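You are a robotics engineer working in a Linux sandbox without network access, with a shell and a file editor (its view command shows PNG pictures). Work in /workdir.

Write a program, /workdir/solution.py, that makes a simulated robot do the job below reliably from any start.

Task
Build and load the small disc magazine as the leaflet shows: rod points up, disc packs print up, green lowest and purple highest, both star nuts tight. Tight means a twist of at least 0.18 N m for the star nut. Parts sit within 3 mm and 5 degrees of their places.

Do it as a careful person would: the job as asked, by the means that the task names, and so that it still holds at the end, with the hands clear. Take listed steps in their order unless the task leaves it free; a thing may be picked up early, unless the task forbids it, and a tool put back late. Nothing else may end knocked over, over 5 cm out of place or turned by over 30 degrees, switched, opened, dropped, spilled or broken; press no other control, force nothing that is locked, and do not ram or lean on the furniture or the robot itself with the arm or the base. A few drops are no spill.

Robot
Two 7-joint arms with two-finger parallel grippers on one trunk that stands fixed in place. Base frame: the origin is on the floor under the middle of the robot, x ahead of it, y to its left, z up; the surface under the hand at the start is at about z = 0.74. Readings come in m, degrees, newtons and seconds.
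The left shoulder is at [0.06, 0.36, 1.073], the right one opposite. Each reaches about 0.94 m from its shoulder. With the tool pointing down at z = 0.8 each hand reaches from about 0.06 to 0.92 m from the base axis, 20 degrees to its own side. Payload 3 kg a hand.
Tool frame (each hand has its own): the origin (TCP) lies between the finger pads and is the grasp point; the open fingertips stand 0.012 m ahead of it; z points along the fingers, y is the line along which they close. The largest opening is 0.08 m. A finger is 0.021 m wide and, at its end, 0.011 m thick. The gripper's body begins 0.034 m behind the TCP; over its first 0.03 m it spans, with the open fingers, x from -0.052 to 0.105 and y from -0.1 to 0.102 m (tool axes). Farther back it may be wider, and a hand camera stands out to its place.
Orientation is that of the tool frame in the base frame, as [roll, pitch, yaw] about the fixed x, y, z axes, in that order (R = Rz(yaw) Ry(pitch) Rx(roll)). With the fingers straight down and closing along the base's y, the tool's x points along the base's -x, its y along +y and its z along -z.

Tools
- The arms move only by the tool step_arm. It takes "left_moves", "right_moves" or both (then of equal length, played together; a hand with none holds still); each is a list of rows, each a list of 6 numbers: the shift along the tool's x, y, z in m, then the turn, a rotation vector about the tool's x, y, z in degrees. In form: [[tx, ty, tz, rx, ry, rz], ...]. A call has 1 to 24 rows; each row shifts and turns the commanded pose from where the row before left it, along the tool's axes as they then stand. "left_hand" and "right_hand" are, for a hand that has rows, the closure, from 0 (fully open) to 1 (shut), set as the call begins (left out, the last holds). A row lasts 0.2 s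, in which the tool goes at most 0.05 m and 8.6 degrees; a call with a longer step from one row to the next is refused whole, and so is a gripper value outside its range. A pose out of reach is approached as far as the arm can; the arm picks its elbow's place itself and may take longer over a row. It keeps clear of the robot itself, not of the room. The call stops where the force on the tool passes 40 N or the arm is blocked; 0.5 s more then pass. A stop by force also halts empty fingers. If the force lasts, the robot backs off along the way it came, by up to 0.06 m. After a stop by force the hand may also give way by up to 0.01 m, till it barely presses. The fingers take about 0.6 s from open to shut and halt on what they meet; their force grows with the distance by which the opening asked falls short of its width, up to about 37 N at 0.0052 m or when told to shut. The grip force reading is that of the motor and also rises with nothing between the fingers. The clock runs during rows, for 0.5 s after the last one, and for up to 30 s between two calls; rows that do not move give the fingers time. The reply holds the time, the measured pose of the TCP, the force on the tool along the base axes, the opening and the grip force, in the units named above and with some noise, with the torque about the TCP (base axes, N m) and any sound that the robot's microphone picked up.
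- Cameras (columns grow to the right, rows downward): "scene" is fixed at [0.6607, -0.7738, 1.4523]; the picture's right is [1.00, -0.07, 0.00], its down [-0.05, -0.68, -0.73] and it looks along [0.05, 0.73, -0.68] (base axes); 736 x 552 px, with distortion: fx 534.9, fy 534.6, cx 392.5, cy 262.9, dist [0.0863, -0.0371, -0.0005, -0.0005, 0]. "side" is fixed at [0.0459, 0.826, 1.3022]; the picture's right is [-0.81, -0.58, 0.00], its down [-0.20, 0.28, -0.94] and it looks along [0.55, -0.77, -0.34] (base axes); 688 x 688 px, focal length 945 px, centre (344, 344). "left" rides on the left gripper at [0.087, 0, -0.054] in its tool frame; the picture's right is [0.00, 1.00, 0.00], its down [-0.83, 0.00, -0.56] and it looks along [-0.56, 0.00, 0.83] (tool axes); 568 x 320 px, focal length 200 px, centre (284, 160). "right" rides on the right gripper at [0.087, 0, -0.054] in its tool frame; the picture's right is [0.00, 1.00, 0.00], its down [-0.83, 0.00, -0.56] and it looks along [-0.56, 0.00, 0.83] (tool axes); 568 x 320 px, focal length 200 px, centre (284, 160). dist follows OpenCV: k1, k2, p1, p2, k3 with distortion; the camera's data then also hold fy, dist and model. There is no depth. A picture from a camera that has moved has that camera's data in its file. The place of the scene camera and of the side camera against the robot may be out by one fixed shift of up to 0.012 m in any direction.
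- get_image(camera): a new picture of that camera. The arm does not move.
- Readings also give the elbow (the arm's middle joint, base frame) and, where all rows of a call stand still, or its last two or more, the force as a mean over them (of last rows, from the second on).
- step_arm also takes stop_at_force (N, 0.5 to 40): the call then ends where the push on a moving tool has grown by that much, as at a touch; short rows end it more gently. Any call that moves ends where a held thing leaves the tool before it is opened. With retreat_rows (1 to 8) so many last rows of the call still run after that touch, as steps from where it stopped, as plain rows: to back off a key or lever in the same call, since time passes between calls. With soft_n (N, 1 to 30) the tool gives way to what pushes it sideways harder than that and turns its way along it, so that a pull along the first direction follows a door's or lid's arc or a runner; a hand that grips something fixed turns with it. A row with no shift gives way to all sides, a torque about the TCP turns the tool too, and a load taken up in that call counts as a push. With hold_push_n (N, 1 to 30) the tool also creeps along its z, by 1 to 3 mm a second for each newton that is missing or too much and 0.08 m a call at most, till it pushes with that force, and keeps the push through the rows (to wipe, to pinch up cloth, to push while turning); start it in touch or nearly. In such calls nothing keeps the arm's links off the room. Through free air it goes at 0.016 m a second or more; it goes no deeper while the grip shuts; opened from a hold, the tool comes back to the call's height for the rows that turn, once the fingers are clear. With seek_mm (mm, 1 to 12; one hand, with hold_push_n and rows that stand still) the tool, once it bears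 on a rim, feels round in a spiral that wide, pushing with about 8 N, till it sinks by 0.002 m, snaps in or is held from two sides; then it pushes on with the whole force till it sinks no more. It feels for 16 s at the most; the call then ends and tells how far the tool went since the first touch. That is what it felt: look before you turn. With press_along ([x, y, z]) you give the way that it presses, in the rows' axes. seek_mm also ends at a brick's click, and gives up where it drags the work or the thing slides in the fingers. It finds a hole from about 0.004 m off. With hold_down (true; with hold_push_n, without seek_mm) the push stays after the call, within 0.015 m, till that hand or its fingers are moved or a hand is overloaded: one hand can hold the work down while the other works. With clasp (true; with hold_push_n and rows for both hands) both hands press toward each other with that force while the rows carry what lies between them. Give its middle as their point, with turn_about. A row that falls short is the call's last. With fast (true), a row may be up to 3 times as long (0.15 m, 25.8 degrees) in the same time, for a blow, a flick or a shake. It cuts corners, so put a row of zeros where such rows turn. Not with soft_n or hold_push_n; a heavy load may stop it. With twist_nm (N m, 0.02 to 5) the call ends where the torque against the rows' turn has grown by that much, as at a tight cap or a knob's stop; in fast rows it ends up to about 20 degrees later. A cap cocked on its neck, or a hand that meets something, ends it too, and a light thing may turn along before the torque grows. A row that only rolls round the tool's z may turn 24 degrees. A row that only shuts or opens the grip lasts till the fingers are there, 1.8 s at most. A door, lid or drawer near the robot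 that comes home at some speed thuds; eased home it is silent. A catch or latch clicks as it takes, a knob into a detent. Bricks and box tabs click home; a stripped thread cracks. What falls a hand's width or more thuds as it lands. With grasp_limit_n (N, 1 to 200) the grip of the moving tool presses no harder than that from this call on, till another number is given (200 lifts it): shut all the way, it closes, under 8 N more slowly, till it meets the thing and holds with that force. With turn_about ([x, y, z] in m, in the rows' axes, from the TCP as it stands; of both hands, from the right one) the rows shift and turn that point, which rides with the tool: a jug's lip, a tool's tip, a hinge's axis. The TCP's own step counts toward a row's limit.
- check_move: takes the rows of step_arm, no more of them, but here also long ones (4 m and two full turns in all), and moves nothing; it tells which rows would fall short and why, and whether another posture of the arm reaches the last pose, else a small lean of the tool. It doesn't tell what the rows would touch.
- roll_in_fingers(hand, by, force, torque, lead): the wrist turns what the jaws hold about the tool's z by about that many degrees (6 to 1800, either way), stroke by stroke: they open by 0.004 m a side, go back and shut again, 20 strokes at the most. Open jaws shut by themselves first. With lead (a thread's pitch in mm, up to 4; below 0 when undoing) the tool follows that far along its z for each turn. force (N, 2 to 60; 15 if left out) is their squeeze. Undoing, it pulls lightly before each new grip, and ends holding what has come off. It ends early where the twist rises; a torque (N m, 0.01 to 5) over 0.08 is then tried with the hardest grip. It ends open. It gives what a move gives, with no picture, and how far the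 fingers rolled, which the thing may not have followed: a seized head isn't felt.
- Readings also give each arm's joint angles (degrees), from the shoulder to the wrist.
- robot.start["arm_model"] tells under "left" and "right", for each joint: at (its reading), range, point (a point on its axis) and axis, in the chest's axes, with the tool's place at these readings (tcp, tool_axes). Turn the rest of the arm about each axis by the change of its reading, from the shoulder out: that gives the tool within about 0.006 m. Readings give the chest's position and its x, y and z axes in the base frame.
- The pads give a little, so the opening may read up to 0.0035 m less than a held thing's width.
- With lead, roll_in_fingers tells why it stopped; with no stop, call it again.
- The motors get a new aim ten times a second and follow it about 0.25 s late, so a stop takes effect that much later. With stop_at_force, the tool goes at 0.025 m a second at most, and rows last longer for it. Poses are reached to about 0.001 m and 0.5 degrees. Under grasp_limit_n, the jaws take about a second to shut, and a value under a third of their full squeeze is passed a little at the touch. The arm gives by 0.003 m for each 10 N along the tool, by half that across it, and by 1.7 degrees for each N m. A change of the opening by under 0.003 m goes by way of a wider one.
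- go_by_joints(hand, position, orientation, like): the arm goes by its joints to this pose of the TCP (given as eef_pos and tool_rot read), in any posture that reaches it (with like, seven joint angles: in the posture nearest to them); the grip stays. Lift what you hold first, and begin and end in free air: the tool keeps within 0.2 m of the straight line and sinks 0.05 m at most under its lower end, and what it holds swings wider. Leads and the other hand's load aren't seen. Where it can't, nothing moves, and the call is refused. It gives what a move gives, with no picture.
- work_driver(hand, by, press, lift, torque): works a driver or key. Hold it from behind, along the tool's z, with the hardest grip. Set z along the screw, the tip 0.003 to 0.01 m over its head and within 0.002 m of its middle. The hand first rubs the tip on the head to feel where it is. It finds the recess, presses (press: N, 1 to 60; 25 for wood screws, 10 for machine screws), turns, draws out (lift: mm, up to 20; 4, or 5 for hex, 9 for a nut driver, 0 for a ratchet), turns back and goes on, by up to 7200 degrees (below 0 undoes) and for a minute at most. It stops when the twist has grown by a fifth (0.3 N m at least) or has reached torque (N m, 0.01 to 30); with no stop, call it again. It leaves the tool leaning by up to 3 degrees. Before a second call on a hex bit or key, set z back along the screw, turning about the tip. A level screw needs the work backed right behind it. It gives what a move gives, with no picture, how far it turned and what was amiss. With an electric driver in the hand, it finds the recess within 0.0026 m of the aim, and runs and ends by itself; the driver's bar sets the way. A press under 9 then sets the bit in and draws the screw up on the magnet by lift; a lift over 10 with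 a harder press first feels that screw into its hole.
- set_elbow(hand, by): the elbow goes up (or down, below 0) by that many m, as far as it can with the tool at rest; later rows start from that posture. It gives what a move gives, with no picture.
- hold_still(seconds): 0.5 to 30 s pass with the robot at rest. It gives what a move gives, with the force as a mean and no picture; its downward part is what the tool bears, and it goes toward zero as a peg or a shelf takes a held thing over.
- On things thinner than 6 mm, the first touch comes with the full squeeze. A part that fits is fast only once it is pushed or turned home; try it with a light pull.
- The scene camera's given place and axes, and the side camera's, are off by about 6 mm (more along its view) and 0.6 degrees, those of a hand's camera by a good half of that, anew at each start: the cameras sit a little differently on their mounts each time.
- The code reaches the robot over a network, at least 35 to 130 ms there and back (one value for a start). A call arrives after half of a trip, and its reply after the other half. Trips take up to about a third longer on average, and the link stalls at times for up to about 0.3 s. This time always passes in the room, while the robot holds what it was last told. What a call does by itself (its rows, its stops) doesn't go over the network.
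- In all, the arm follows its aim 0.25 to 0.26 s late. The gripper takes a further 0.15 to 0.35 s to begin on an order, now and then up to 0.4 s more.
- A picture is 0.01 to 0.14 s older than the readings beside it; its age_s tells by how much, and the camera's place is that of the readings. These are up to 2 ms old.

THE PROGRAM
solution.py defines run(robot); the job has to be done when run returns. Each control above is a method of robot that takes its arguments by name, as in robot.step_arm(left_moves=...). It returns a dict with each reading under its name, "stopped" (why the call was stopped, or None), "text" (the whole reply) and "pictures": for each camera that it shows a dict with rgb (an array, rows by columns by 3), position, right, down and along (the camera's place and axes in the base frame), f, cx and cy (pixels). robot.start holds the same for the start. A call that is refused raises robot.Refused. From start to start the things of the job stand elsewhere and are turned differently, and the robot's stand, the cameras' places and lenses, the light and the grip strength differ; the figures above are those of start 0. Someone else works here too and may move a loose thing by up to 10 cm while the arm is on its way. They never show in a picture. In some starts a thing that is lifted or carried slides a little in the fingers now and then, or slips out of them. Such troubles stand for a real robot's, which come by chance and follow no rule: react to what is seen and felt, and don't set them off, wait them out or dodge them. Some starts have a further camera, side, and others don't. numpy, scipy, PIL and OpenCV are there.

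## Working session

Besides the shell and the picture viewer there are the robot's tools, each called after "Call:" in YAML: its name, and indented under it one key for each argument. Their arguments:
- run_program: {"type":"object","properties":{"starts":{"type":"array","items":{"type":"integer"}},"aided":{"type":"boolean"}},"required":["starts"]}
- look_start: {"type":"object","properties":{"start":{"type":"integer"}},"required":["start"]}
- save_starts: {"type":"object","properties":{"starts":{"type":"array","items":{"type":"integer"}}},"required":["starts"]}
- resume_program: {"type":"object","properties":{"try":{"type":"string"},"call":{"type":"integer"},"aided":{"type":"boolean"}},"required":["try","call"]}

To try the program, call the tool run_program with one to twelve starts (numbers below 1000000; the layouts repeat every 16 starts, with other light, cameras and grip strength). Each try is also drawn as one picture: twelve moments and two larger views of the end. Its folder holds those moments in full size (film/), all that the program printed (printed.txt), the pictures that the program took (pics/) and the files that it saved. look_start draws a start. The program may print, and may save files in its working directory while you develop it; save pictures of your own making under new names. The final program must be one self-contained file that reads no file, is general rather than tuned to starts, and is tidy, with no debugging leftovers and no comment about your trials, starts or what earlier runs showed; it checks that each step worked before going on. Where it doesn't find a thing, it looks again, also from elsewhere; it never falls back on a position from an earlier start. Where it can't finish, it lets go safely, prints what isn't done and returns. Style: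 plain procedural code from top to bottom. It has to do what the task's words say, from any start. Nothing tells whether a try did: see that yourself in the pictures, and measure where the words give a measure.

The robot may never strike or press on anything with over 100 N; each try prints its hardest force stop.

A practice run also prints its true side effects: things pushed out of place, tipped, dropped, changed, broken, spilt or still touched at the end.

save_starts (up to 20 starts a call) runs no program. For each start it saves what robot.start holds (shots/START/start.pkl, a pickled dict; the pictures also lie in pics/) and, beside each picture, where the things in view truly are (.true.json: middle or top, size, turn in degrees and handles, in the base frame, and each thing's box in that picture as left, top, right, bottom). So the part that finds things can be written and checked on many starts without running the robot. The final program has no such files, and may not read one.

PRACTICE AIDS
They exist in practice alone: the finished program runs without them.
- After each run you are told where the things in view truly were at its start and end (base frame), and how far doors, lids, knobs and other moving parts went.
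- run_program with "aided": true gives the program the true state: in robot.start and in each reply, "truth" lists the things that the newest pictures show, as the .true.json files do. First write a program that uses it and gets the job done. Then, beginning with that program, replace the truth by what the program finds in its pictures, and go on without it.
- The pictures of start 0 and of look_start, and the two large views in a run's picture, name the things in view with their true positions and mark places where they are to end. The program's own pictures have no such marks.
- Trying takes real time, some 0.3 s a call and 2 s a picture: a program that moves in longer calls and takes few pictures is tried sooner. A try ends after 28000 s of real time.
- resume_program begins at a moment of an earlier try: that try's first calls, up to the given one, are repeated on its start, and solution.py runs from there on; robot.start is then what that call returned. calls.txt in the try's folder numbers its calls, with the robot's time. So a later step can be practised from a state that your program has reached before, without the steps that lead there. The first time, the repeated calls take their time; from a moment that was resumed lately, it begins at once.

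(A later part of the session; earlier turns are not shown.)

```bash
cd /workdir; cat p1.py p2.py
```

```text
"""Builds and loads the small disc magazine: lift cylinder, lift plate, four guide rods,
the green, red and purple disc packs, the ring plate and two star nuts."""
import functools
import itertools

import cv2
import numpy as np
from numpy.linalg import inv, norm
from scipy.ndimage import map_coordinates
from scipy.spatial.transform import Rotation

# ---------------------------------------------------------------- the robot

HANDS = {"left": 1, "right": -1}
OTHER = {"left": "right", "right": "left"}
ARM, WRIST_OFFSET, HAND_LENGTH = 0.716, 0.088, 0.207
OPEN = 0.08
STILL = [0.0] * 6
UP = np.array([0, 0, 1.0])
DOWN = np.diag([-1.0, 1, -1, 1])

# ---------------------------------------------------------------- the parts

TABLE = 0.74
ROD_HOLES = [(x, y) for x in (0.018, -0.018) for y in (0.0255, -0.0255)]
POSTS = [(0, -0.052), (0, 0.052)]
ROD_TAPER = (0.096, 0.106), (1, 0.4)
BLOCK_HOLES = {"rod 1": -0.069, "rod 2": -0.023, "rod 3": 0.023, "rod 4": 0.069}
PACKS = ("green", "red", "purple")
LOOSE = ("block", "ring", *PACKS, "plate", "cylinder", "nut 1", "nut 2")
STEPS = ("cylinder", "plate", "rod", "rod", "rod", "rod", *PACKS, "ring", "nut", "nut")

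# How the colour changes across an outline, from outside to inside; ANY takes every change.
LIGHT, DARK, ANY = (0.4, 0.4, 0.4), (-0.4, -0.4, -0.4), (0, 0, 0)
PALE, BLUE, YELLOW, GREEN, RED, PURPLE = (-0.3, 0, 1), (-1, 0, 1), (1, 0, -1), (-1, 1, 0), (1, -1, 0), (0, -1, 1)

# Each part is a list of upright prisms: x, y, half length, half width, corner radius, foot, top, edge colour.
# A prism without height is an outline on a face that looks up; one without a colour is not looked for.
SHAPES = {
    "base": [(0, 0, 0.0497, 0.0897, 0.004, 0.0005, 0.007, DARK), (0, 0, 0.0341, 0.0662, 0.004, 0.0272, 0.0272, LIGHT),
             (0, 0, 0.0341, 0.0662, 0.004, 0.007, 0.0272, None), (0, 0, 0.0133, 0.0133, 0.0133, 0.0265, 0.0265, DARK)]
            + [(x, y, 0.0054, 0.0054, 0.0054, 0.0267, 0.0267, DARK) for x, y in ROD_HOLES]
            + [(x, y, 0.007, 0.007, 0.007, 0.07, 0.105, ANY) for x, y in POSTS]
            + [(x, y, 0.0027, 0.0027, 0.0027, 0.105, 0.1205, ANY) for x, y in POSTS],
    "block": [(0, 0, 0.095, 0.03, 0.004, 0.0274, 0.0274, PALE), (0, 0, 0.095, 0.03, 0.004, 0, 0.0274, None)],
    "rod": [(0, 0, 0.005, 0.005, 0.005, 0, 0.106, ANY)],
    "cylinder": [(0, 0, 0.0125, 0.0125, 0.0125, 0.001, 0.034, BLUE), (0, 0, 0.0089, 0.0089, 0.0089, 0.0355, 0.0355, YELLOW),
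                 (0, 0, 0.004, 0.004, 0.004, 0.037, 0.049, None)],
    "plate": [(0, 0, 0.0245, 0.0245, 0.0245, 0.0128, 0.0128, PALE), (0, 0, 0.0048, 0.0048, 0.0048, 0.0134, 0.0134, DARK),
              (0, 0, 0.0245, 0.0245, 0.0245, 0, 0.0134, None)],
    "green": [(0, 0, 0.0246, 0.0246, 0.0246, 0.0006, 0.0143, GREEN)],
    "red": [(0, 0, 0.0246, 0.0246, 0.0246, 0.0006, 0.0143, RED)],
    "purple": [(0, 0, 0.0246, 0.0246, 0.0246, 0.0006, 0.0143, PURPLE)],
    "ring": [(0, 0, 0.0286, 0.0656, 0.008, 0, 0.0091, DARK)],
    "nut": [(0, 0, 0.0135, 0.0135, 0.0135, 0.0065, 0.0172, RED), (0, 0, 0.0032, 0.0032, 0.0032, 0.0172, 0.0172, DARK),
            (0, 0, 0.0095, 0.0095, 0.0095, 0, 0.0065, None)],
}

# Colours as log(red / green) and log(blue / green), taken against the wood of the table.
HUES = {"wood": (0, 0), "grey": (-0.15, 0.29), "blue": (-0.32, 0.78), "green": (-0.68, -0.04),
        "red": (0.75, 0.24), "purple": (0.16, 0.83), "orange": (0.48, -0.34)}

state = {}


class Mishap(Exception):
    """A step went wrong and is to be begun again."""


class Stuck(Exception):
    """The job cannot be finished."""


def call(name, **arguments):
    reply = getattr(state["robot"], name)(**arguments)
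    if "left_eef_pos" in reply:
        state["reading"] = reply
    return reply


def reading(hand, name):
    return state["reading"][hand + "_" + name]


def kind_of(name):
    return name.split()[0]


# ---------------------------------------------------------------- geometry
# Frames are 4 x 4 matrices, or stacks of them. A part's origin is the middle of its underside.

def unit(vectors):
    return vectors / (norm(vectors, axis=-1, keepdims=True) + 1e-12)


def rotated(vectors):
    """Frames at the origin, turned by rotation vectors in degrees."""
    vectors = np.array(vectors, float)
    frames = np.tile(np.eye(4), vectors.shape[:-1] + (1, 1))
    frames[..., :3, :3] = Rotation.from_rotvec(vectors.reshape(-1, 3), degrees=True).as_matrix().reshape(vectors.shape + (3,))
    return frames


def turn(axis, degrees):
    return rotated(np.multiply.outer(degrees, np.eye(3)["xyz".index(axis)]))


def shifted(frames, by):
    offsets = np.zeros(np.shape(by)[:-1] + (4, 4))
    offsets[..., :3, 3] = by
    return frames + offsets


def upright(x, y, z=0.0, yaw=0.0):
    return shifted(turn("z", yaw), (x, y, z))


def at_height(frame, z):
    return shifted(frame, (z - frame[2, 3]) * UP)


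def heading(frames):
    return np.degrees(np.arctan2(frames[..., 1, 0], frames[..., 0, 0]))


def is_upright(frame):
    return frame[2, 2] > 0.9999


def carried(frames, points):
    return np.asarray(points) @ np.swapaxes(frames[..., :3, :3], -1, -2) + frames[..., None, :3, 3]


def outside(x, y, half_x, half_y, radius):
    """Signed distance from the outline of a rounded rectangle."""
    x, y = np.abs(x) - half_x + radius, np.abs(y) - half_y + radius
    return np.hypot(np.maximum(x, 0), np.maximum(y, 0)) + np.minimum(np.maximum(x, y), 0) - radius


@functools.cache
def rim(half_x, half_y, radius):
    """Points and outward normals along a rounded rectangle."""
    angles = np.linspace(0, 2 * np.pi, int(18 + 1000 * radius), endpoint=False)
    normals = np.c_[np.cos(angles), np.sin(angles)]
    if radius == half_x == half_y:
        return normals * radius, normals
    points, normals = [], []
    for side in (-1, 1):
        points += [(side * half_x, y) for y in np.linspace(-1, 1, int(600 * half_y)) * (half_y - radius)]
        normals += [(side, 0)] * (len(points) - len(normals))
        points += [(x, side * half_y) for x in np.linspace(-1, 1, int(600 * half_x)) * (half_x - radius)]
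        normals += [(0, side)] * (len(points) - len(normals))
    return np.array(points), np.array(normals, float)


@functools.cache
def skin(kind):
    """Points on the sides of a loose part."""
    points = []
    for _, _, half_x, half_y, radius, foot, top, _ in SHAPES[kind]:
        around = rim(half_x, half_y, radius)[0]
        if top > foot:
            points += [(*point, z) for index, z in enumerate(np.linspace(foot, top, int((top - foot) / 0.007) + 2))
                       for point in around[index % 4::4]]
    return np.array(points)


def tool_of(hand):
    angles = Rotation.from_euler("xyz", reading(hand, "tool_rot"), degrees=True)
    return shifted(rotated(angles.as_rotvec(degrees=True)), reading(hand, "eef_pos"))


def shoulder(hand):
    return np.add(state["robot"].start["chest position"], state["robot"].start["arm_model"][hand]["point"][0])


def bearing(hand, places):
    away = np.asarray(places)[..., :2] - shoulder(hand)[:2]
    return np.degrees(np.arctan2(away[..., 1], away[..., 0]))


def as_poses(hand, tools, last_joint=-45):
    """Tool frames as x, y, z, lean about x and y, and yaw on the turn that puts the last joint nearest to that angle."""
    axis = tools[..., :3, 2]
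    lean = unit(np.cross(axis, UP)) * np.degrees(np.arccos(np.clip(-axis[..., 2:], -1, 1)))
    middle = bearing(hand, tools[..., :3, 3]) + HANDS[hand] * last_joint
    yaw = middle + (heading(rotated(-lean) @ tools @ DOWN) - middle + 180) % 360 - 180
    return np.concatenate([tools[..., :3, 3], lean[..., :2], yaw[..., None]], -1)


def as_tools(poses):
    poses = np.asarray(poses, float)
    return shifted(rotated(poses[..., 3:] * (1, 1, 0)) @ turn("z", poses[..., 5]) @ DOWN, poses[..., :3])


def wrist(hand, tools):
    axis = tools[..., :3, 2]
    flange = tools[..., :3, 3] - HAND_LENGTH * axis
    return flange - WRIST_OFFSET * unit(np.cross(axis, np.cross(flange - shoulder(hand), axis)))


def spare_reach(hand, tools):
    return ARM - norm(wrist(hand, tools) - shoulder(hand), axis=-1)


def within_reach(hand, tools, spare):
    """The tool frames, drawn in toward the shoulder where the arm is too short for them."""
    inward = unit((shoulder(hand) - tools[..., :3, 3]) * (1, 1, 0))
    for _ in range(3):
        tools = shifted(tools, inward * np.maximum(spare - spare_reach(hand, tools), 0)[..., None])
    return tools


# ---------------------------------------------------------------- pictures

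def finger_corners(width):
    return [np.array([(x, side * (width / 2 + out), z) for x in (-0.0105, 0.0105)
                      for out, z in ((0, 0.012), (0.011, 0.012), (0, -0.034), (0.026, -0.034))]) for side in (-1, 1)]


def lens(view):
    """Place, axes and zoom of a view's camera, corrected by what is known of its mount."""
    mount = state["mounts"].get(view["hand"], np.zeros(7))
    return (view["position"] + view["axes"] @ mount[:3],
            view["axes"] @ Rotation.from_rotvec(mount[3:6]).as_matrix(), 1 + mount[6])


def project(view, points):
    eye, axes, zoom = lens(view)
    local = (points - eye) @ axes
    flat = local[..., :2] / np.maximum(local[..., 2:], 1e-3)
    square = np.minimum(np.sum(flat ** 2, -1, keepdims=True), 1)
    return view["centre"] + zoom * view["focal"] * flat * (1 + view["dist"][0] * square + view["dist"][1] * square ** 2)


def sample(image, pixels, method=cv2.INTER_LINEAR):
    return cv2.remap(image, np.float32(np.clip(pixels, -9, 9999)), None, method)


def paint(mask, view, points, margin):
    """Clears the part of a picture's mask that the hull of the points covers, with a margin in pixels."""
    hull = cv2.convexHull(np.int32(np.clip(project(view, points), -9999, 9999) + 0.5))
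    cv2.fillPoly(mask, [hull], 0)
    cv2.polylines(mask, [hull], True, 0, 2 * margin)


def as_view(hand, picture):
    rgb = np.float32(picture["rgb"])
    logs = np.log(rgb + 8)
    hue = (logs[..., [0, 2]] - logs[..., 1:2]).reshape(-1, 2)
    warm = (np.abs(hue[:, 0] - 0.18) < 0.17) & (np.abs(hue[:, 1] + 0.36) < 0.2)
    view = {"hand": hand, "maps": {}, "rgb": cv2.GaussianBlur(rgb, (0, 0), 0.7), "position": np.array(picture["position"]),
            "axes": Rotation.from_matrix(np.c_[picture["right"], picture["down"], picture["along"]]).as_matrix(),
            "focal": np.array([picture["f"], picture.get("fy", picture["f"])]), "dist": picture.get("dist", (0, 0)),
            "centre": np.array([picture["cx"], picture["cy"]]) - 0.5, "clear": np.zeros(rgb.shape[:2], np.float32),
            "wood": np.median(logs.reshape(-1, 3)[warm] if warm.any() else logs.reshape(-1, 3), axis=0)}
    view["clear"][2:-20, 2:-2] = 1
    for corners in finger_corners(reading(hand, "width")):
        paint(view["clear"], view, carried(tool_of(hand), corners), 3 if hand in state["mounts"] else 15)
    return view


def look(hand):
    return as_view(hand, call("get_image", camera=hand)["pictures"][hand])


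def colour_masks(view, rgb):
    """One mask for each colour, from pixels of that view."""
    logs = np.log(rgb + 8) - view["wood"]
    hue = logs[..., [0, 2]] - logs[..., 1:2]
    nearest = np.argmin([np.sum((hue - colour) ** 2, -1) for colour in HUES.values()], axis=0)
    black = (logs.mean(-1) < -0.75) & (nearest < 2)
    return dict({name: ~black & (nearest == index) for index, name in enumerate(HUES)}, black=black)


# ---------------------------------------------------------------- finding upright parts roughly, by colour and size

CELL = 0.003
MAP_X, MAP_Y = np.meshgrid(np.arange(0.42, 1.12, CELL), np.arange(-0.78, 0.78, CELL), indexing="ij")

# For each part: its colour, the height at which that is mapped, the turns to try and the least score.
SEARCH = {"base": ("black", 0.007, range(-90, 90, 6), 0.45), "block": ("grey", 0.02, range(0, 180, 6), 0.5),
          "ring": ("black", 0.007, range(0, 180, 6), 0.5), "plate": ("grey", 0.011, [0], 0.55),
          "cylinder": ("blue", 0.02, [0], 0.2), "nut": ("orange", 0.013, [0], 0.35),
          **{colour: (colour, 0.011, [0], 0.35) for colour in PACKS}}


def colour_maps(view, height):
    """The view as seen from straight above at that height over the table, as one mask for each colour."""
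    pixels = project(view, np.dstack([MAP_X, MAP_Y, np.full_like(MAP_X, TABLE + height)]))
    clear = sample(view["clear"], pixels) > 0.5
    return {name: np.float32(clear & mask) for name, mask in colour_masks(view, sample(view["rgb"], pixels)).items()}


def stencils(kind, yaw):
    """Weights that score a part's colour against its surroundings, and the band around the part."""
    size = SHAPES[kind][0][2:5]
    cells = int((np.hypot(*size[:2]) + 0.016) / CELL)
    across, along = np.mgrid[-cells:cells + 1, -cells:cells + 1] * CELL
    x, y = np.moveaxis(np.dstack([across, along]) @ turn("z", yaw)[:2, :2], -1, 0)
    edge = outside(x, y, *size)
    body, band = edge < -0.001, (edge > 0.004) & (edge < 0.016)
    core = {"base": outside(x, y, 0.0343, 0.0663, 0), "ring": np.hypot(x, y) - 0.021}.get(kind)
    if core is None:
        weights = body / body.sum() - band / band.sum()
    else:
        body, hole = body & (core > 0.002), core < -0.005
        weights = body / body.sum() - 0.6 * band / band.sum() - 0.6 * hole / hole.sum()
    return np.float32(weights), np.float32(band / band.sum())


def candidates(kind, view):
    """The likeliest places of a part on the table in one view, as (score, frame)."""
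    colour, height, yaws, least = SEARCH[kind]
    if height not in view["maps"]:
        view["maps"][height] = colour_maps(view, height)
    maps = view["maps"][height]
    scores = np.array([cv2.filter2D(maps[colour], -1, stencils(kind, yaw)[0], borderType=cv2.BORDER_CONSTANT) for yaw in yaws])
    best, found = scores.max(0), []
    for _ in range(8):
        cell = np.unravel_index(best.argmax(), best.shape)
        if best[cell] < least:
            break
        yaw = yaws[scores[:, cell[0], cell[1]].argmax()]
        band = stencils(kind, yaw)[1]
        wood = np.sum(band * cv2.getRectSubPix(maps["wood"], band.shape, (float(cell[1]), float(cell[0]))))
        if wood > 0.2:
            found.append((best[cell] + 0.2 * wood, upright(MAP_X[cell], MAP_Y[cell], TABLE, yaw)))
        best[np.hypot(MAP_X - MAP_X[cell], MAP_Y - MAP_Y[cell]) < 1.7 * max(SHAPES[kind][0][2:4])] = 0
    return found


# ---------------------------------------------------------------- the room that known things take up

def obstacles(without=()):
    """Rows of x, y, cosine and sine of the turn, half length, half width, corner radius and top for all known things."""
    rows = []
    for name, frame in state["things"].items():
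        if name not in without and is_upright(frame):
            rows += [[*carried(frame, [(x, y, 0)])[0, :2], *frame[:2, 0], *np.add(size, 0.0004), frame[2, 3] + top + 0.0007]
                     for x, y, *size, _, top, _ in SHAPES[kind_of(name)]]
        elif name not in without:
            rows += [[x, y, 1, 0, 0.004, 0.004, 0.004, z + 0.003] for x, y, z in carried(frame, skin(kind_of(name)))]
    return np.array(rows)


def offsets(points, prisms):
    """How far each point (columns) is beside each prism (rows), and how far above its top."""
    x, y, cos, sin, half_x, half_y, radius, top = prisms.T[:, :, None]
    x, y = points[:, 0] - x, points[:, 1] - y
    return outside(cos * x + sin * y, cos * y - sin * x, half_x, half_y, radius), points[:, 2] - top


def distances(points, prisms):
    side, above = offsets(points, prisms)
    return np.where((side > 0) & (above > 0), np.hypot(side, above), np.maximum(side, above))


def stands_on_table(frame):
    return is_upright(frame) and frame[2, 3] < TABLE + 0.001


# ---------------------------------------------------------------- fitting a part's outline to pictures

FREE = np.diag([0.005] * 3 + [0.1] * 3)


def outline(prisms, eye):
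    """Rows of point, outward normal, tangent and edge colour for a part seen from eye, in the part's frame."""
    rows = []
    for x, y, half_x, half_y, radius, foot, top, colour in prisms:
        points, normals = rim(half_x, half_y, radius)
        points = points + (x, y)
        facing = np.sum(normals * (eye[:2] - points), axis=1) > 0
        for height, side, seen in ((foot, -1, eye[2] < foot < top), (top, 1, eye[2] > top)):
            rows += [[*point, height, *normal * seen, side * (not seen), -normal[1], normal[0], 0, *colour]
                     for point, normal in zip(points[facing != seen], normals[facing != seen]) if foot < top or eye[2] > top]
        sight = eye[:2] - (x, y)
        if half_x == radius and top - foot > 0.011 and np.hypot(*sight) > 2 * radius:
            for side in (-1, 1):
                angle = np.arctan2(sight[1], sight[0]) + side * np.arccos(radius / np.hypot(*sight))
                rows += [[x + radius * np.cos(angle), y + radius * np.sin(angle), height, np.cos(angle), np.sin(angle), 0, 0, 0, 1, *colour]
                         for height in np.arange(foot + 0.002, top - 0.001, 0.003)]
    return np.array(rows).reshape(-1, 12)


def seen_outline(name, frame, view):
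    """The rows of a part's outline that a view shows. Off the bare table its edges may have any colour, and may be hidden."""
    eye, prisms = lens(view)[0], SHAPES[kind_of(name)]
    local_eye = carried(inv(frame), [eye])[0]
    if stands_on_table(frame):
        rows = outline([prism for prism in prisms if prism[-1]], local_eye)
    else:
        rows = outline([(*prism[:-1], ANY) for prism in prisms], local_eye)
        ahead = rows[:, :3] + np.multiply.outer((0.002, 0.005, 0.01, 0.02, 0.035), unit(local_eye - rows[:, :3]))
        ahead = ahead.reshape(-1, 3)
        hidden = distances(carried(frame, ahead), obstacles([name])).min(0) < -0.001
        for _, _, half_x, half_y, radius, foot, top, _ in prisms:
            hidden |= (outside(*ahead.T[:2], half_x, half_y, radius) < -0.001) & (ahead[:, 2] > foot) & (ahead[:, 2] < top)
        rows = rows[~hidden.reshape(5, -1).any(0)]
    if kind_of(name) == "rod":
        rows[:, :2] *= np.interp(rows[:, 2:3], *ROD_TAPER)
    return rows[sample(view["clear"], project(view, carried(frame, rows[None, :, :3])))[0] > 0.5] if len(rows) else rows


def edge_profiles(name, frame, view, span):
    """Outline points, their pixels, the ways across the outline, and the edge strength up to span pixels from it."""
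    rows = seen_outline(name, frame, view)
    if len(rows) < 8:
        return None
    pixels = project(view, carried(frame, rows[:, :3]))
    outward, along = (project(view, carried(frame, rows[:, :3] + 1e-4 * rows[:, k:k + 3])) - pixels for k in (3, 6))
    across = unit(along[:, ::-1] * (-1, 1))
    across *= np.sign(np.sum(across * outward, axis=1, keepdims=True))
    steps = np.arange(-4 * span - 2, 4 * span + 3) / 4
    colours = sample(view["rgb"], pixels[:, None] + across[:, None] * steps[:, None], cv2.INTER_CUBIC)
    change = (colours[:, :-4] - colours[:, 4:]) * 100 / np.exp(view["wood"].mean())
    any_change = 1.4 * norm(change - 0.88 * change.mean(-1, keepdims=True), axis=-1)
    strength = np.where(rows[:, 9:].any(1)[:, None], np.sum(change * rows[:, None, 9:], -1), any_change)
    return rows[:, :3], pixels, across, strength


def matches(name, frame, view, span):
    """The edges found near the outline: view, part points, pixels, ways across and the share of points that lie on one."""
    profiles = edge_profiles(name, frame, view, span)
    if profiles is None:
        return view, np.zeros((0, 3)), np.zeros((0, 2)), np.zeros((0, 2)), 0.0
    points, pixels, across, strength = profiles
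    peak = np.clip(strength.argmax(1), 1, strength.shape[1] - 2)
    before, top, after = (strength[np.arange(len(peak)), peak + k] for k in (-1, 0, 1))
    offset = (peak + 0.5 * (before - after) / np.minimum(before - 2 * top + after, -1e-6)) / 4 - span
    good = (top > 2.5) & (top >= before) & (top >= after)
    return view, points[good], (pixels + across * offset[:, None])[good], across[good], np.mean(good & (np.abs(offset) < 1.2))


def level_evidence(name, frame, view):
    """How strong the edges are at those parts of the outline that tell a part's height."""
    profiles = edge_profiles(name, frame, view, 1)
    if profiles is None:
        return 0.0
    points, _, across, strength = profiles
    weights = np.sum(unit(project(view, carried(shifted(frame, -0.001 * UP), points)) - profiles[1]) * across, 1) ** 2
    return weights @ np.sqrt(np.clip(strength.max(1), 0, 20)) / max(weights.sum(), 1)


def slopes(view, points, across, pivot):
    """How far edge points move across the outline, in pixels, for each shift and turn about the pivot."""
    pixels = project(view, points)
    shift = np.stack([np.sum((project(view, points + 1e-5 * axis) - pixels) * across, 1) / 1e-5 for axis in np.eye(3)], axis=1)
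    return np.c_[shift, np.cross(points - pivot, shift)]


def displaced(frames, twists):
    """Frames shifted, and turned about their origins, by twists in metres and radians."""
    moved = rotated(np.degrees(twists[..., 3:])) @ shifted(frames, -frames[..., :3, 3])
    return shifted(moved, frames[..., :3, 3] + twists[..., :3])


def adjust(frame, sights, freedom, hands=()):
    """Moves the frame along the twists in freedom, and the camera mounts of the given hands, onto the matched edges."""
    spread = np.array([0.005] * 3 + [0.008] * 3 + [0.003])
    for _ in range(5):
        design, misses = [], []
        for view, points, found, across, _ in sights:
            points = carried(frame, points)
            pixels = project(view, points)
            eye, axes, _ = lens(view)
            seen = slopes(view, points, across, eye)
            mount = np.c_[-seen[:, :3] @ axes, -seen[:, 3:] @ axes, np.sum((pixels - view["centre"]) * across, 1)] * spread
            design.append(np.hstack([slopes(view, points, across, frame[:3, 3]) @ freedom.T]
                                    + [mount * (view["hand"] == hand) for hand in hands]))
            misses.append(np.sum((found - pixels) * across, 1))
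        design, misses = np.vstack(design), np.concatenate(misses)
        if not len(misses):
            break
        weighted = design.T / (0.25 + misses ** 2 * min(1, 0.25 / np.median(misses ** 2 + 1e-6)))
        so_far = np.concatenate([np.zeros(len(freedom))] + [state["mounts"][hand] / spread for hand in hands])
        step = np.linalg.solve(weighted @ design + np.eye(len(so_far)), weighted @ misses - so_far)
        frame = displaced(frame, step[:len(freedom)] @ freedom)
        for hand, change in zip(hands, step[len(freedom):].reshape(-1, 7)):
            state["mounts"][hand] += change * spread
    return frame


def is_round(name):
    return kind_of(name) not in ("base", "block", "ring")


def level_freedom(name, frame):
    """The ways in which a part can move without changing its height or tilt, as twists of a likely size."""
    return np.diag([0.01, 0.01, 0, 0, 0, 0.0 if is_round(name) and is_upright(frame) else 0.1])[[0, 1, 5]]


def fit(name, frame, view, search=0.6):
    """The frame near the given one at which the part's outline lies on edges, and the share of it that does."""
    span, freedom = 14, level_freedom(name, frame)
    profiles = edge_profiles(name, frame, view, span)
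    if profiles is None:
        return frame, 0.0
    points, _, across, strength = profiles
    strength = np.sqrt(np.clip(cv2.blur(np.float32(strength), (5, 1)), 0, 30))
    strength[:, [0, -1]] = 0
    steps = np.linspace(-search, search, 25)
    trials = np.stack(np.meshgrid(steps, steps, steps[::3] * freedom[2].any()), -1).reshape(-1, 3) @ freedom
    moves = np.clip(trials @ slopes(view, carried(frame, points), across, frame[:3, 3]).T, -span, span)
    frame = displaced(frame, trials[strength[np.arange(len(points)), np.int32(4 * (moves + span) + 0.5)].sum(1).argmax()])
    frame = fit_all(name, frame, [view], freedom)
    return frame, support_of(name, frame, [view])


def fit_all(name, frame, views, freedom):
    """The frame moved, along the twists in freedom, onto the edges close by in all the views."""
    for span in (3, 2, 2):
        frame = adjust(frame, [matches(name, frame, view, span) for view in views], freedom)
    return frame


def support_of(name, frame, views):
    return np.mean([matches(name, frame, view, 2)[-1] for view in views])
```

```bash
cd /workdir; cat p3.py
```

```text
# ---------------------------------------------------------------- the room that a hand takes up

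GAP = 0.004


def ball_box(low, high, radius):
    """Balls (x, y, z, radius) that line the inside of a box."""
    ranges = [np.linspace(a + radius, b - radius, int((b - a - 2 * radius) / (1.4 * radius)) + 2) for a, b in zip(low, high)]
    grid = np.stack(np.meshgrid(*ranges), -1).reshape(-1, 3)
    grid = grid[((grid == grid.min(0)) | (grid == grid.max(0))).any(1)]
    return np.c_[grid, np.full(len(grid), radius)]


BODY = np.vstack([ball_box((-0.031, -0.1, -0.075), (0.031, 0.102, -0.034), 0.007),
                  ball_box((-0.052, -0.016, -0.09), (-0.03, 0.016, -0.045), 0.006),
                  ball_box((0.075, -0.0135, -0.085), (0.11, 0.0135, -0.048), 0.006),
                  np.linspace((0.03, 0, -0.095, 0.007), (0.085, 0, -0.064, 0.007), 8),
                  [(0, side * 0.054, -0.08, 0.0555) for side in (-1, 1)], [(0, side * 0.04, -0.148, 0.04) for side in (-1, 1)],
                  [(0, 0, -0.078, 0.042), (0, 0, -0.112, 0.061)], np.linspace((0, 0, -0.15, 0.048), (0, 0, -0.24, 0.055), 4)])
FINGER = np.array([(x, out, z, 0.003) for x in np.linspace(-0.0075, 0.0075, 4) for z in np.linspace(0.009, -0.034, 9)
                   for out in (0.003, 0.009 + 0.33 * (0.009 - z))])

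# Balls of wrist and forearm: how far inward along the sixth joint's axis, how far back along the forearm, and radius.
FOREARM = np.array([(-0.005, 0, 0.058), (0.04, 0, 0.058), (0.08, 0, 0.058),
                    (0.075, 0.06, 0.04), (0.075, 0.12, 0.04), (0.06, 0.18, 0.04), (0.01, 0.24, 0.06)])


def arm_balls(hand, tools, width, chosen=slice(None)):
    """Balls that fill the fingers and the hand (or the chosen ones of them), then the wrist and the forearm."""
    finger = FINGER + (0, width / 2, 0, 0)
    balls = np.vstack([finger, finger * (1, -1, 1, 1), BODY])[chosen]
    joint, axis = wrist(hand, tools), tools[..., :3, 2]
    forearm = unit(unit(joint - shoulder(hand)) - 0.27 * UP)
    inward = HANDS[hand] * unit(np.cross(axis, forearm))
    link = (joint + tools[..., :3, 3] - HAND_LENGTH * axis) / 2
    arm = np.stack([link] + [joint + out * inward - back * forearm for out, back, _ in FOREARM], -2)
    centres = np.concatenate([carried(tools, balls[:, :3]), arm], -2)
    radii = np.r_[balls[:, 3], 0.055, FOREARM[:, 2]]
    return np.concatenate([centres, np.broadcast_to(radii[:, None], centres.shape[:-1] + (1,))], -1)


def as_balls(points, radius):
    return np.concatenate([points, np.full_like(points[..., :1], radius)], -1)


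def leaflet_gap(balls):
    x, y, z, radius = balls.T
    return 0.85 * (np.interp(y, MAP_Y[0], state["far edge"]) - x) + 0.5 * (z - TABLE) - radius - 0.005


def gaps_of(balls, prisms):
    """The distance of each ball from the things on the table and from the leaflet, up to 2 cm."""
    gaps = np.minimum(leaflet_gap(balls), 0.02)
    low = balls[:, 2] - balls[:, 3] < prisms[:, -1].max() + 0.02
    gaps[low] = np.minimum(gaps[low], distances(balls[low], prisms).min(0) - balls[low, 3])
    return gaps


def room(hand, tool, width, prisms):
    """The least distance of the arm from the things on the table and from the leaflet, and of the hand's body from the table."""
    balls = arm_balls(hand, tool, width)
    return min(gaps_of(balls, prisms).min(), (balls[:, 2] - balls[:, 3])[2 * len(FINGER):].min() - TABLE - 0.004)


def lifts_needed(balls, prisms, margin=0.012):
    """How far each ball has to rise to pass over the things, the leaflet and the table."""
    lifts = np.maximum(2 * (margin - leaflet_gap(balls)), TABLE + 0.03 - balls[:, 2] + balls[:, 3]).clip(0)
    low = balls[:, 2] - balls[:, 3] < prisms[:, -1].max() + margin
    side, above = offsets(balls[low], prisms)
    over = np.maximum((balls[low, 3] + margin) ** 2 - np.maximum(side, 0) ** 2, 0)
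    lifts[low] = np.maximum(lifts[low], ((np.sqrt(over) - above) * (over > 0)).max(0))
    return lifts


def handiness(spots, prisms):
    """How good places on the table are to take a part from: roomy, within reach, off the edge and not behind tall things."""
    spots = spots * (1, 1, 0) + TABLE * UP
    scores = []
    for hand in HANDS:
        inward = (shoulder(hand) - spots) * (1, 1, 0)
        too_far = np.maximum(norm(inward, axis=1, keepdims=True) - 0.74, 0)
        headroom = distances(spots + 0.6 * too_far * unit(inward), prisms[prisms[:, -1] > 0.8]).min(0)
        scores.append(np.minimum(headroom, 0.15) / 2 - too_far[:, 0])
    return (np.max(scores, axis=0) + np.minimum(distances(spots, prisms).min(0), 0.08)
            - np.abs(spots[:, 1]) / 10 - 2 * np.maximum(0.61 - spots[:, 0], 0))


# ---------------------------------------------------------------- moving

TRAVEL_HEIGHT = 0.93
SLIDE = 0.009


def pose_of(hand):
    return as_poses(hand, tool_of(hand), reading(hand, "joint angles")[6])


def check_hold():
    held = state["held"]
    if held and reading(held["hand"], "width") < held["width"] - 0.003:
        state["missing"][held["name"]] = tool_of(held["hand"]) @ held["frame"]
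        state["held"] = None
        raise Mishap("The %s slipped out of the fingers." % held["name"])


def spaced(way, step, angle):
    """The way of poses in even steps of at most that length and angle."""
    change = np.diff(way, axis=0)
    effort = np.maximum(norm(change[:, :3], axis=1) / step, (norm(change[:, 3:5], axis=1) + np.abs(change[:, 5])) / angle)
    effort = np.r_[0, np.cumsum(effort + 1e-9)]
    marks = np.linspace(0, effort[-1], int(effort[-1]) + 2)
    return np.column_stack([np.interp(marks, effort, column) for column in way.T])


def line(hand, goal, bends=(None, None)):
    """Poses along a line from the tool to the goal, bent inward where that would be out of reach.
    The bends are level vectors that draw it aside from its two ends, as in a Bezier curve."""
    way, along = np.linspace(pose_of(hand), as_poses(hand, goal), 60), np.linspace(0, 1, 60)
    for bend, near, chord in zip(bends, (1 - along, along), way[[-1, 0], :2] - way[[0, -1], :2]):
        if bend:
            way[:, :2] += np.outer(near ** 2 * (1 - near), 3 * np.array(bend) - chord)
    spare = min(0.02, *spare_reach(hand, as_tools(way[[0, -1]]))) - 0.002
    way[1:-1, :3] = within_reach(hand, as_tools(way[1:-1]), spare)[:, :3, 3]
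    return way


def follow(hand, way, step, rest=2, **options):
    """Moves the tool along a way of poses. True if it touched something while feeling for it."""
    tools = as_tools(spaced(way, step, min(8, 300 * step)))
    steps = inv(tools[:-1]) @ tools[1:]
    rows = np.c_[steps[:, :3, 3], Rotation.from_matrix(steps[:, :3, :3]).as_rotvec(degrees=True)].tolist() + [STILL] * rest
    for first in range(0, len(rows), 24):
        stopped = call("step_arm", **{hand + "_moves": rows[first:first + 24]}, **options)["stopped"]
        check_hold()
        if stopped and "stop_at_force" not in options:
            raise Mishap("The %s arm was stopped: %s" % (hand, stopped))
        if stopped:
            return True
    return False


def move(hand, goal, step=0.04, rest=2, **options):
    return follow(hand, line(hand, goal), step, rest, **options)


def feel_to(hand, goal, force, step=0.005):
    """Moves the tool gently to the goal, or till it touches something. True if it touched."""
    return move(hand, goal, step, 0, stop_at_force=force)


def settle(hand, tool, point=(0, 0, 0), tolerance=0.0003):
    """Works off the error that a move leaves, so that a point riding with the tool is where that frame would put it."""
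    for gain in (1, 0.7, 0.7, 0.7, 0.7):
        now = pose_of(hand)
        error = as_poses(hand, tool) - now
        if np.abs(error[3:]).max() < 0.45:
            error = np.r_[(carried(tool, [point]) - carried(tool_of(hand), [point]))[0], 0, 0, 0]
            if np.hypot(*error[:2]) < tolerance and abs(error[2]) < 0.0008:
                return
        if norm(error[:3]) > 0.015:
            raise Mishap("The %s arm fell short of its aim." % hand)
        if follow(hand, np.array([now, now + gain * error]), 0.04, stop_at_force=8):
            return


def set_jaws(hand, width):
    call("step_arm", **{hand + "_moves": [STILL], hand + "_hand": float(np.clip(1 - width / OPEN, 0, 1))})


def rise(hand, z=TRAVEL_HEIGHT):
    """Lifts the tool straight up, slowly at first."""
    if tool_of(hand)[2, 3] < z - 0.02:
        move(hand, shifted(tool_of(hand), 0.02 * UP), 0.007, 0)
        move(hand, within_reach(hand, at_height(tool_of(hand), z), 0), 0.025, 1)


def park(hand):
    goal = upright(0.5, 0.42 * HANDS[hand], 1.05) @ DOWN
    if norm((tool_of(hand) - goal)[:3, 3]) > 0.03:
        rise(hand)
        move(hand, goal, rest=0)


def make_way(hand, goal):
    """Parks the other hand if it is near the goal of this one, or near the middle."""
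    other = OTHER[hand]
    if HANDS[other] * (tool_of(other) - goal)[1, 3] < 0.45 or HANDS[other] * tool_of(other)[1, 3] < 0.25:
        park(other)


def look_from(hand, goal):
    """Goes over everything on the table to a pose high above it, opens the fingers and takes a picture."""
    rise(hand, min(goal[2, 3], TRAVEL_HEIGHT))
    make_way(hand, goal)
    move(hand, within_reach(hand, goal, 0.005), **{hand + "_hand": 0.0})
    return look(hand)


def check_slide():
    """Looks whether the held part has slid down in the fingers, and notes how it is held now."""
    held = state["held"]
    tool, view = tool_of(held["hand"]), look(held["hand"])
    frames = shifted(tool @ held["frame"], np.outer(np.arange(0.001, -0.022, -0.001), UP))
    evidence = np.array([level_evidence(held["name"], frame, view) for frame in frames])
    print("DBG slide", held["name"], evidence.argmax() - 1, evidence.max().round(2), evidence[:3].max().round(2))
    if evidence.max() > max(1.8, 1.4 * evidence[:3].max()):
        held["frame"] = squared(inv(tool) @ frames[evidence.argmax()])


def low_way(way, prisms):
    """A way for the held part, raised no higher than it takes to clear everything, and the harm of a fall along it.
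    Far out, a rod leans back against a finger, so that it would not topple out of reach."""
    held, way = state["held"], spaced(way, 0.008, 3)
    if kind_of(held["name"]) == "rod":
        closing, count = as_tools(way)[:, :3, 1], np.arange(len(way))
        lean = state.get("tilt", 15) * np.min([count / 5, count[::-1] / 4, (way[:, 0] - 0.63) / 0.06], axis=0).clip(0, 1)
        way[:, 3:5] -= (lean * closing[:, 0])[:, None] * np.cross(UP, closing)[:, :2]
    points = carried(as_tools(way) @ held["frame"], skin(kind_of(held["name"]))) - SLIDE * UP
    balls = np.concatenate([arm_balls(held["hand"], as_tools(way), held["width"]), as_balls(points, 0)], 1)
    heights = way[:, 2] + lifts_needed(np.vstack(balls), prisms).reshape(len(way), -1).max(1)
    heights = cv2.dilate(heights[None], np.ones((1, 5), np.uint8))[0]
    heights = np.minimum(np.maximum.accumulate(heights), np.maximum.accumulate(heights[::-1])[::-1])
    falls = points[..., 2].min(1) + heights - way[:, 2] - TABLE
    way[:, 2] = heights
    return way, falls.mean() + 0.5 * falls.max() - 0.6 * handiness(points.mean(1), prisms).mean() + 0.0008 * len(way)


def clear_way(goal):
    """Poses that take the held part to the goal of the tool or over it: low, and over ground where it could be picked up again."""
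    hand, prisms = state["held"]["hand"], obstacles()
    bends = itertools.product((None, (-0.1, 0)), (None, (-0.08, 0), (-0.14, 0), (-0.14, 0.06), (-0.14, -0.06)))
    return min((low_way(line(hand, goal, pair), prisms) for pair in bends), key=lambda found: found[1])[0]


def carry(goal):
    """Lifts the held part and carries it over the goal of the tool, watching how it lies in the fingers."""
    hand = state["held"]["hand"]
    rise(hand, clear_way(goal)[0, 2])
    make_way(hand, goal)
    check_slide()
    follow(hand, np.vstack([pose_of(hand), clear_way(goal)]), 0.02)
    check_slide()


def approach(hand, tool, width, prisms, height):
    """Comes down from above to that height over a tool frame, feeling its way where the hand has little room."""
    lift = height
    while tool[2, 3] + lift < tool_of(hand)[2, 3] - 0.01 and room(hand, shifted(tool, lift * UP), width, prisms) < 0.012:
        lift += 0.01
    move(hand, shifted(tool, lift * UP), 0.02)
    if lift > height:
        settle(hand, shifted(tool, lift * UP), tolerance=0.0008)
        if feel_to(hand, at_height(tool_of(hand), tool[2, 3] + height), 4):
            raise Mishap("The %s hand met something on its way down." % hand)
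```

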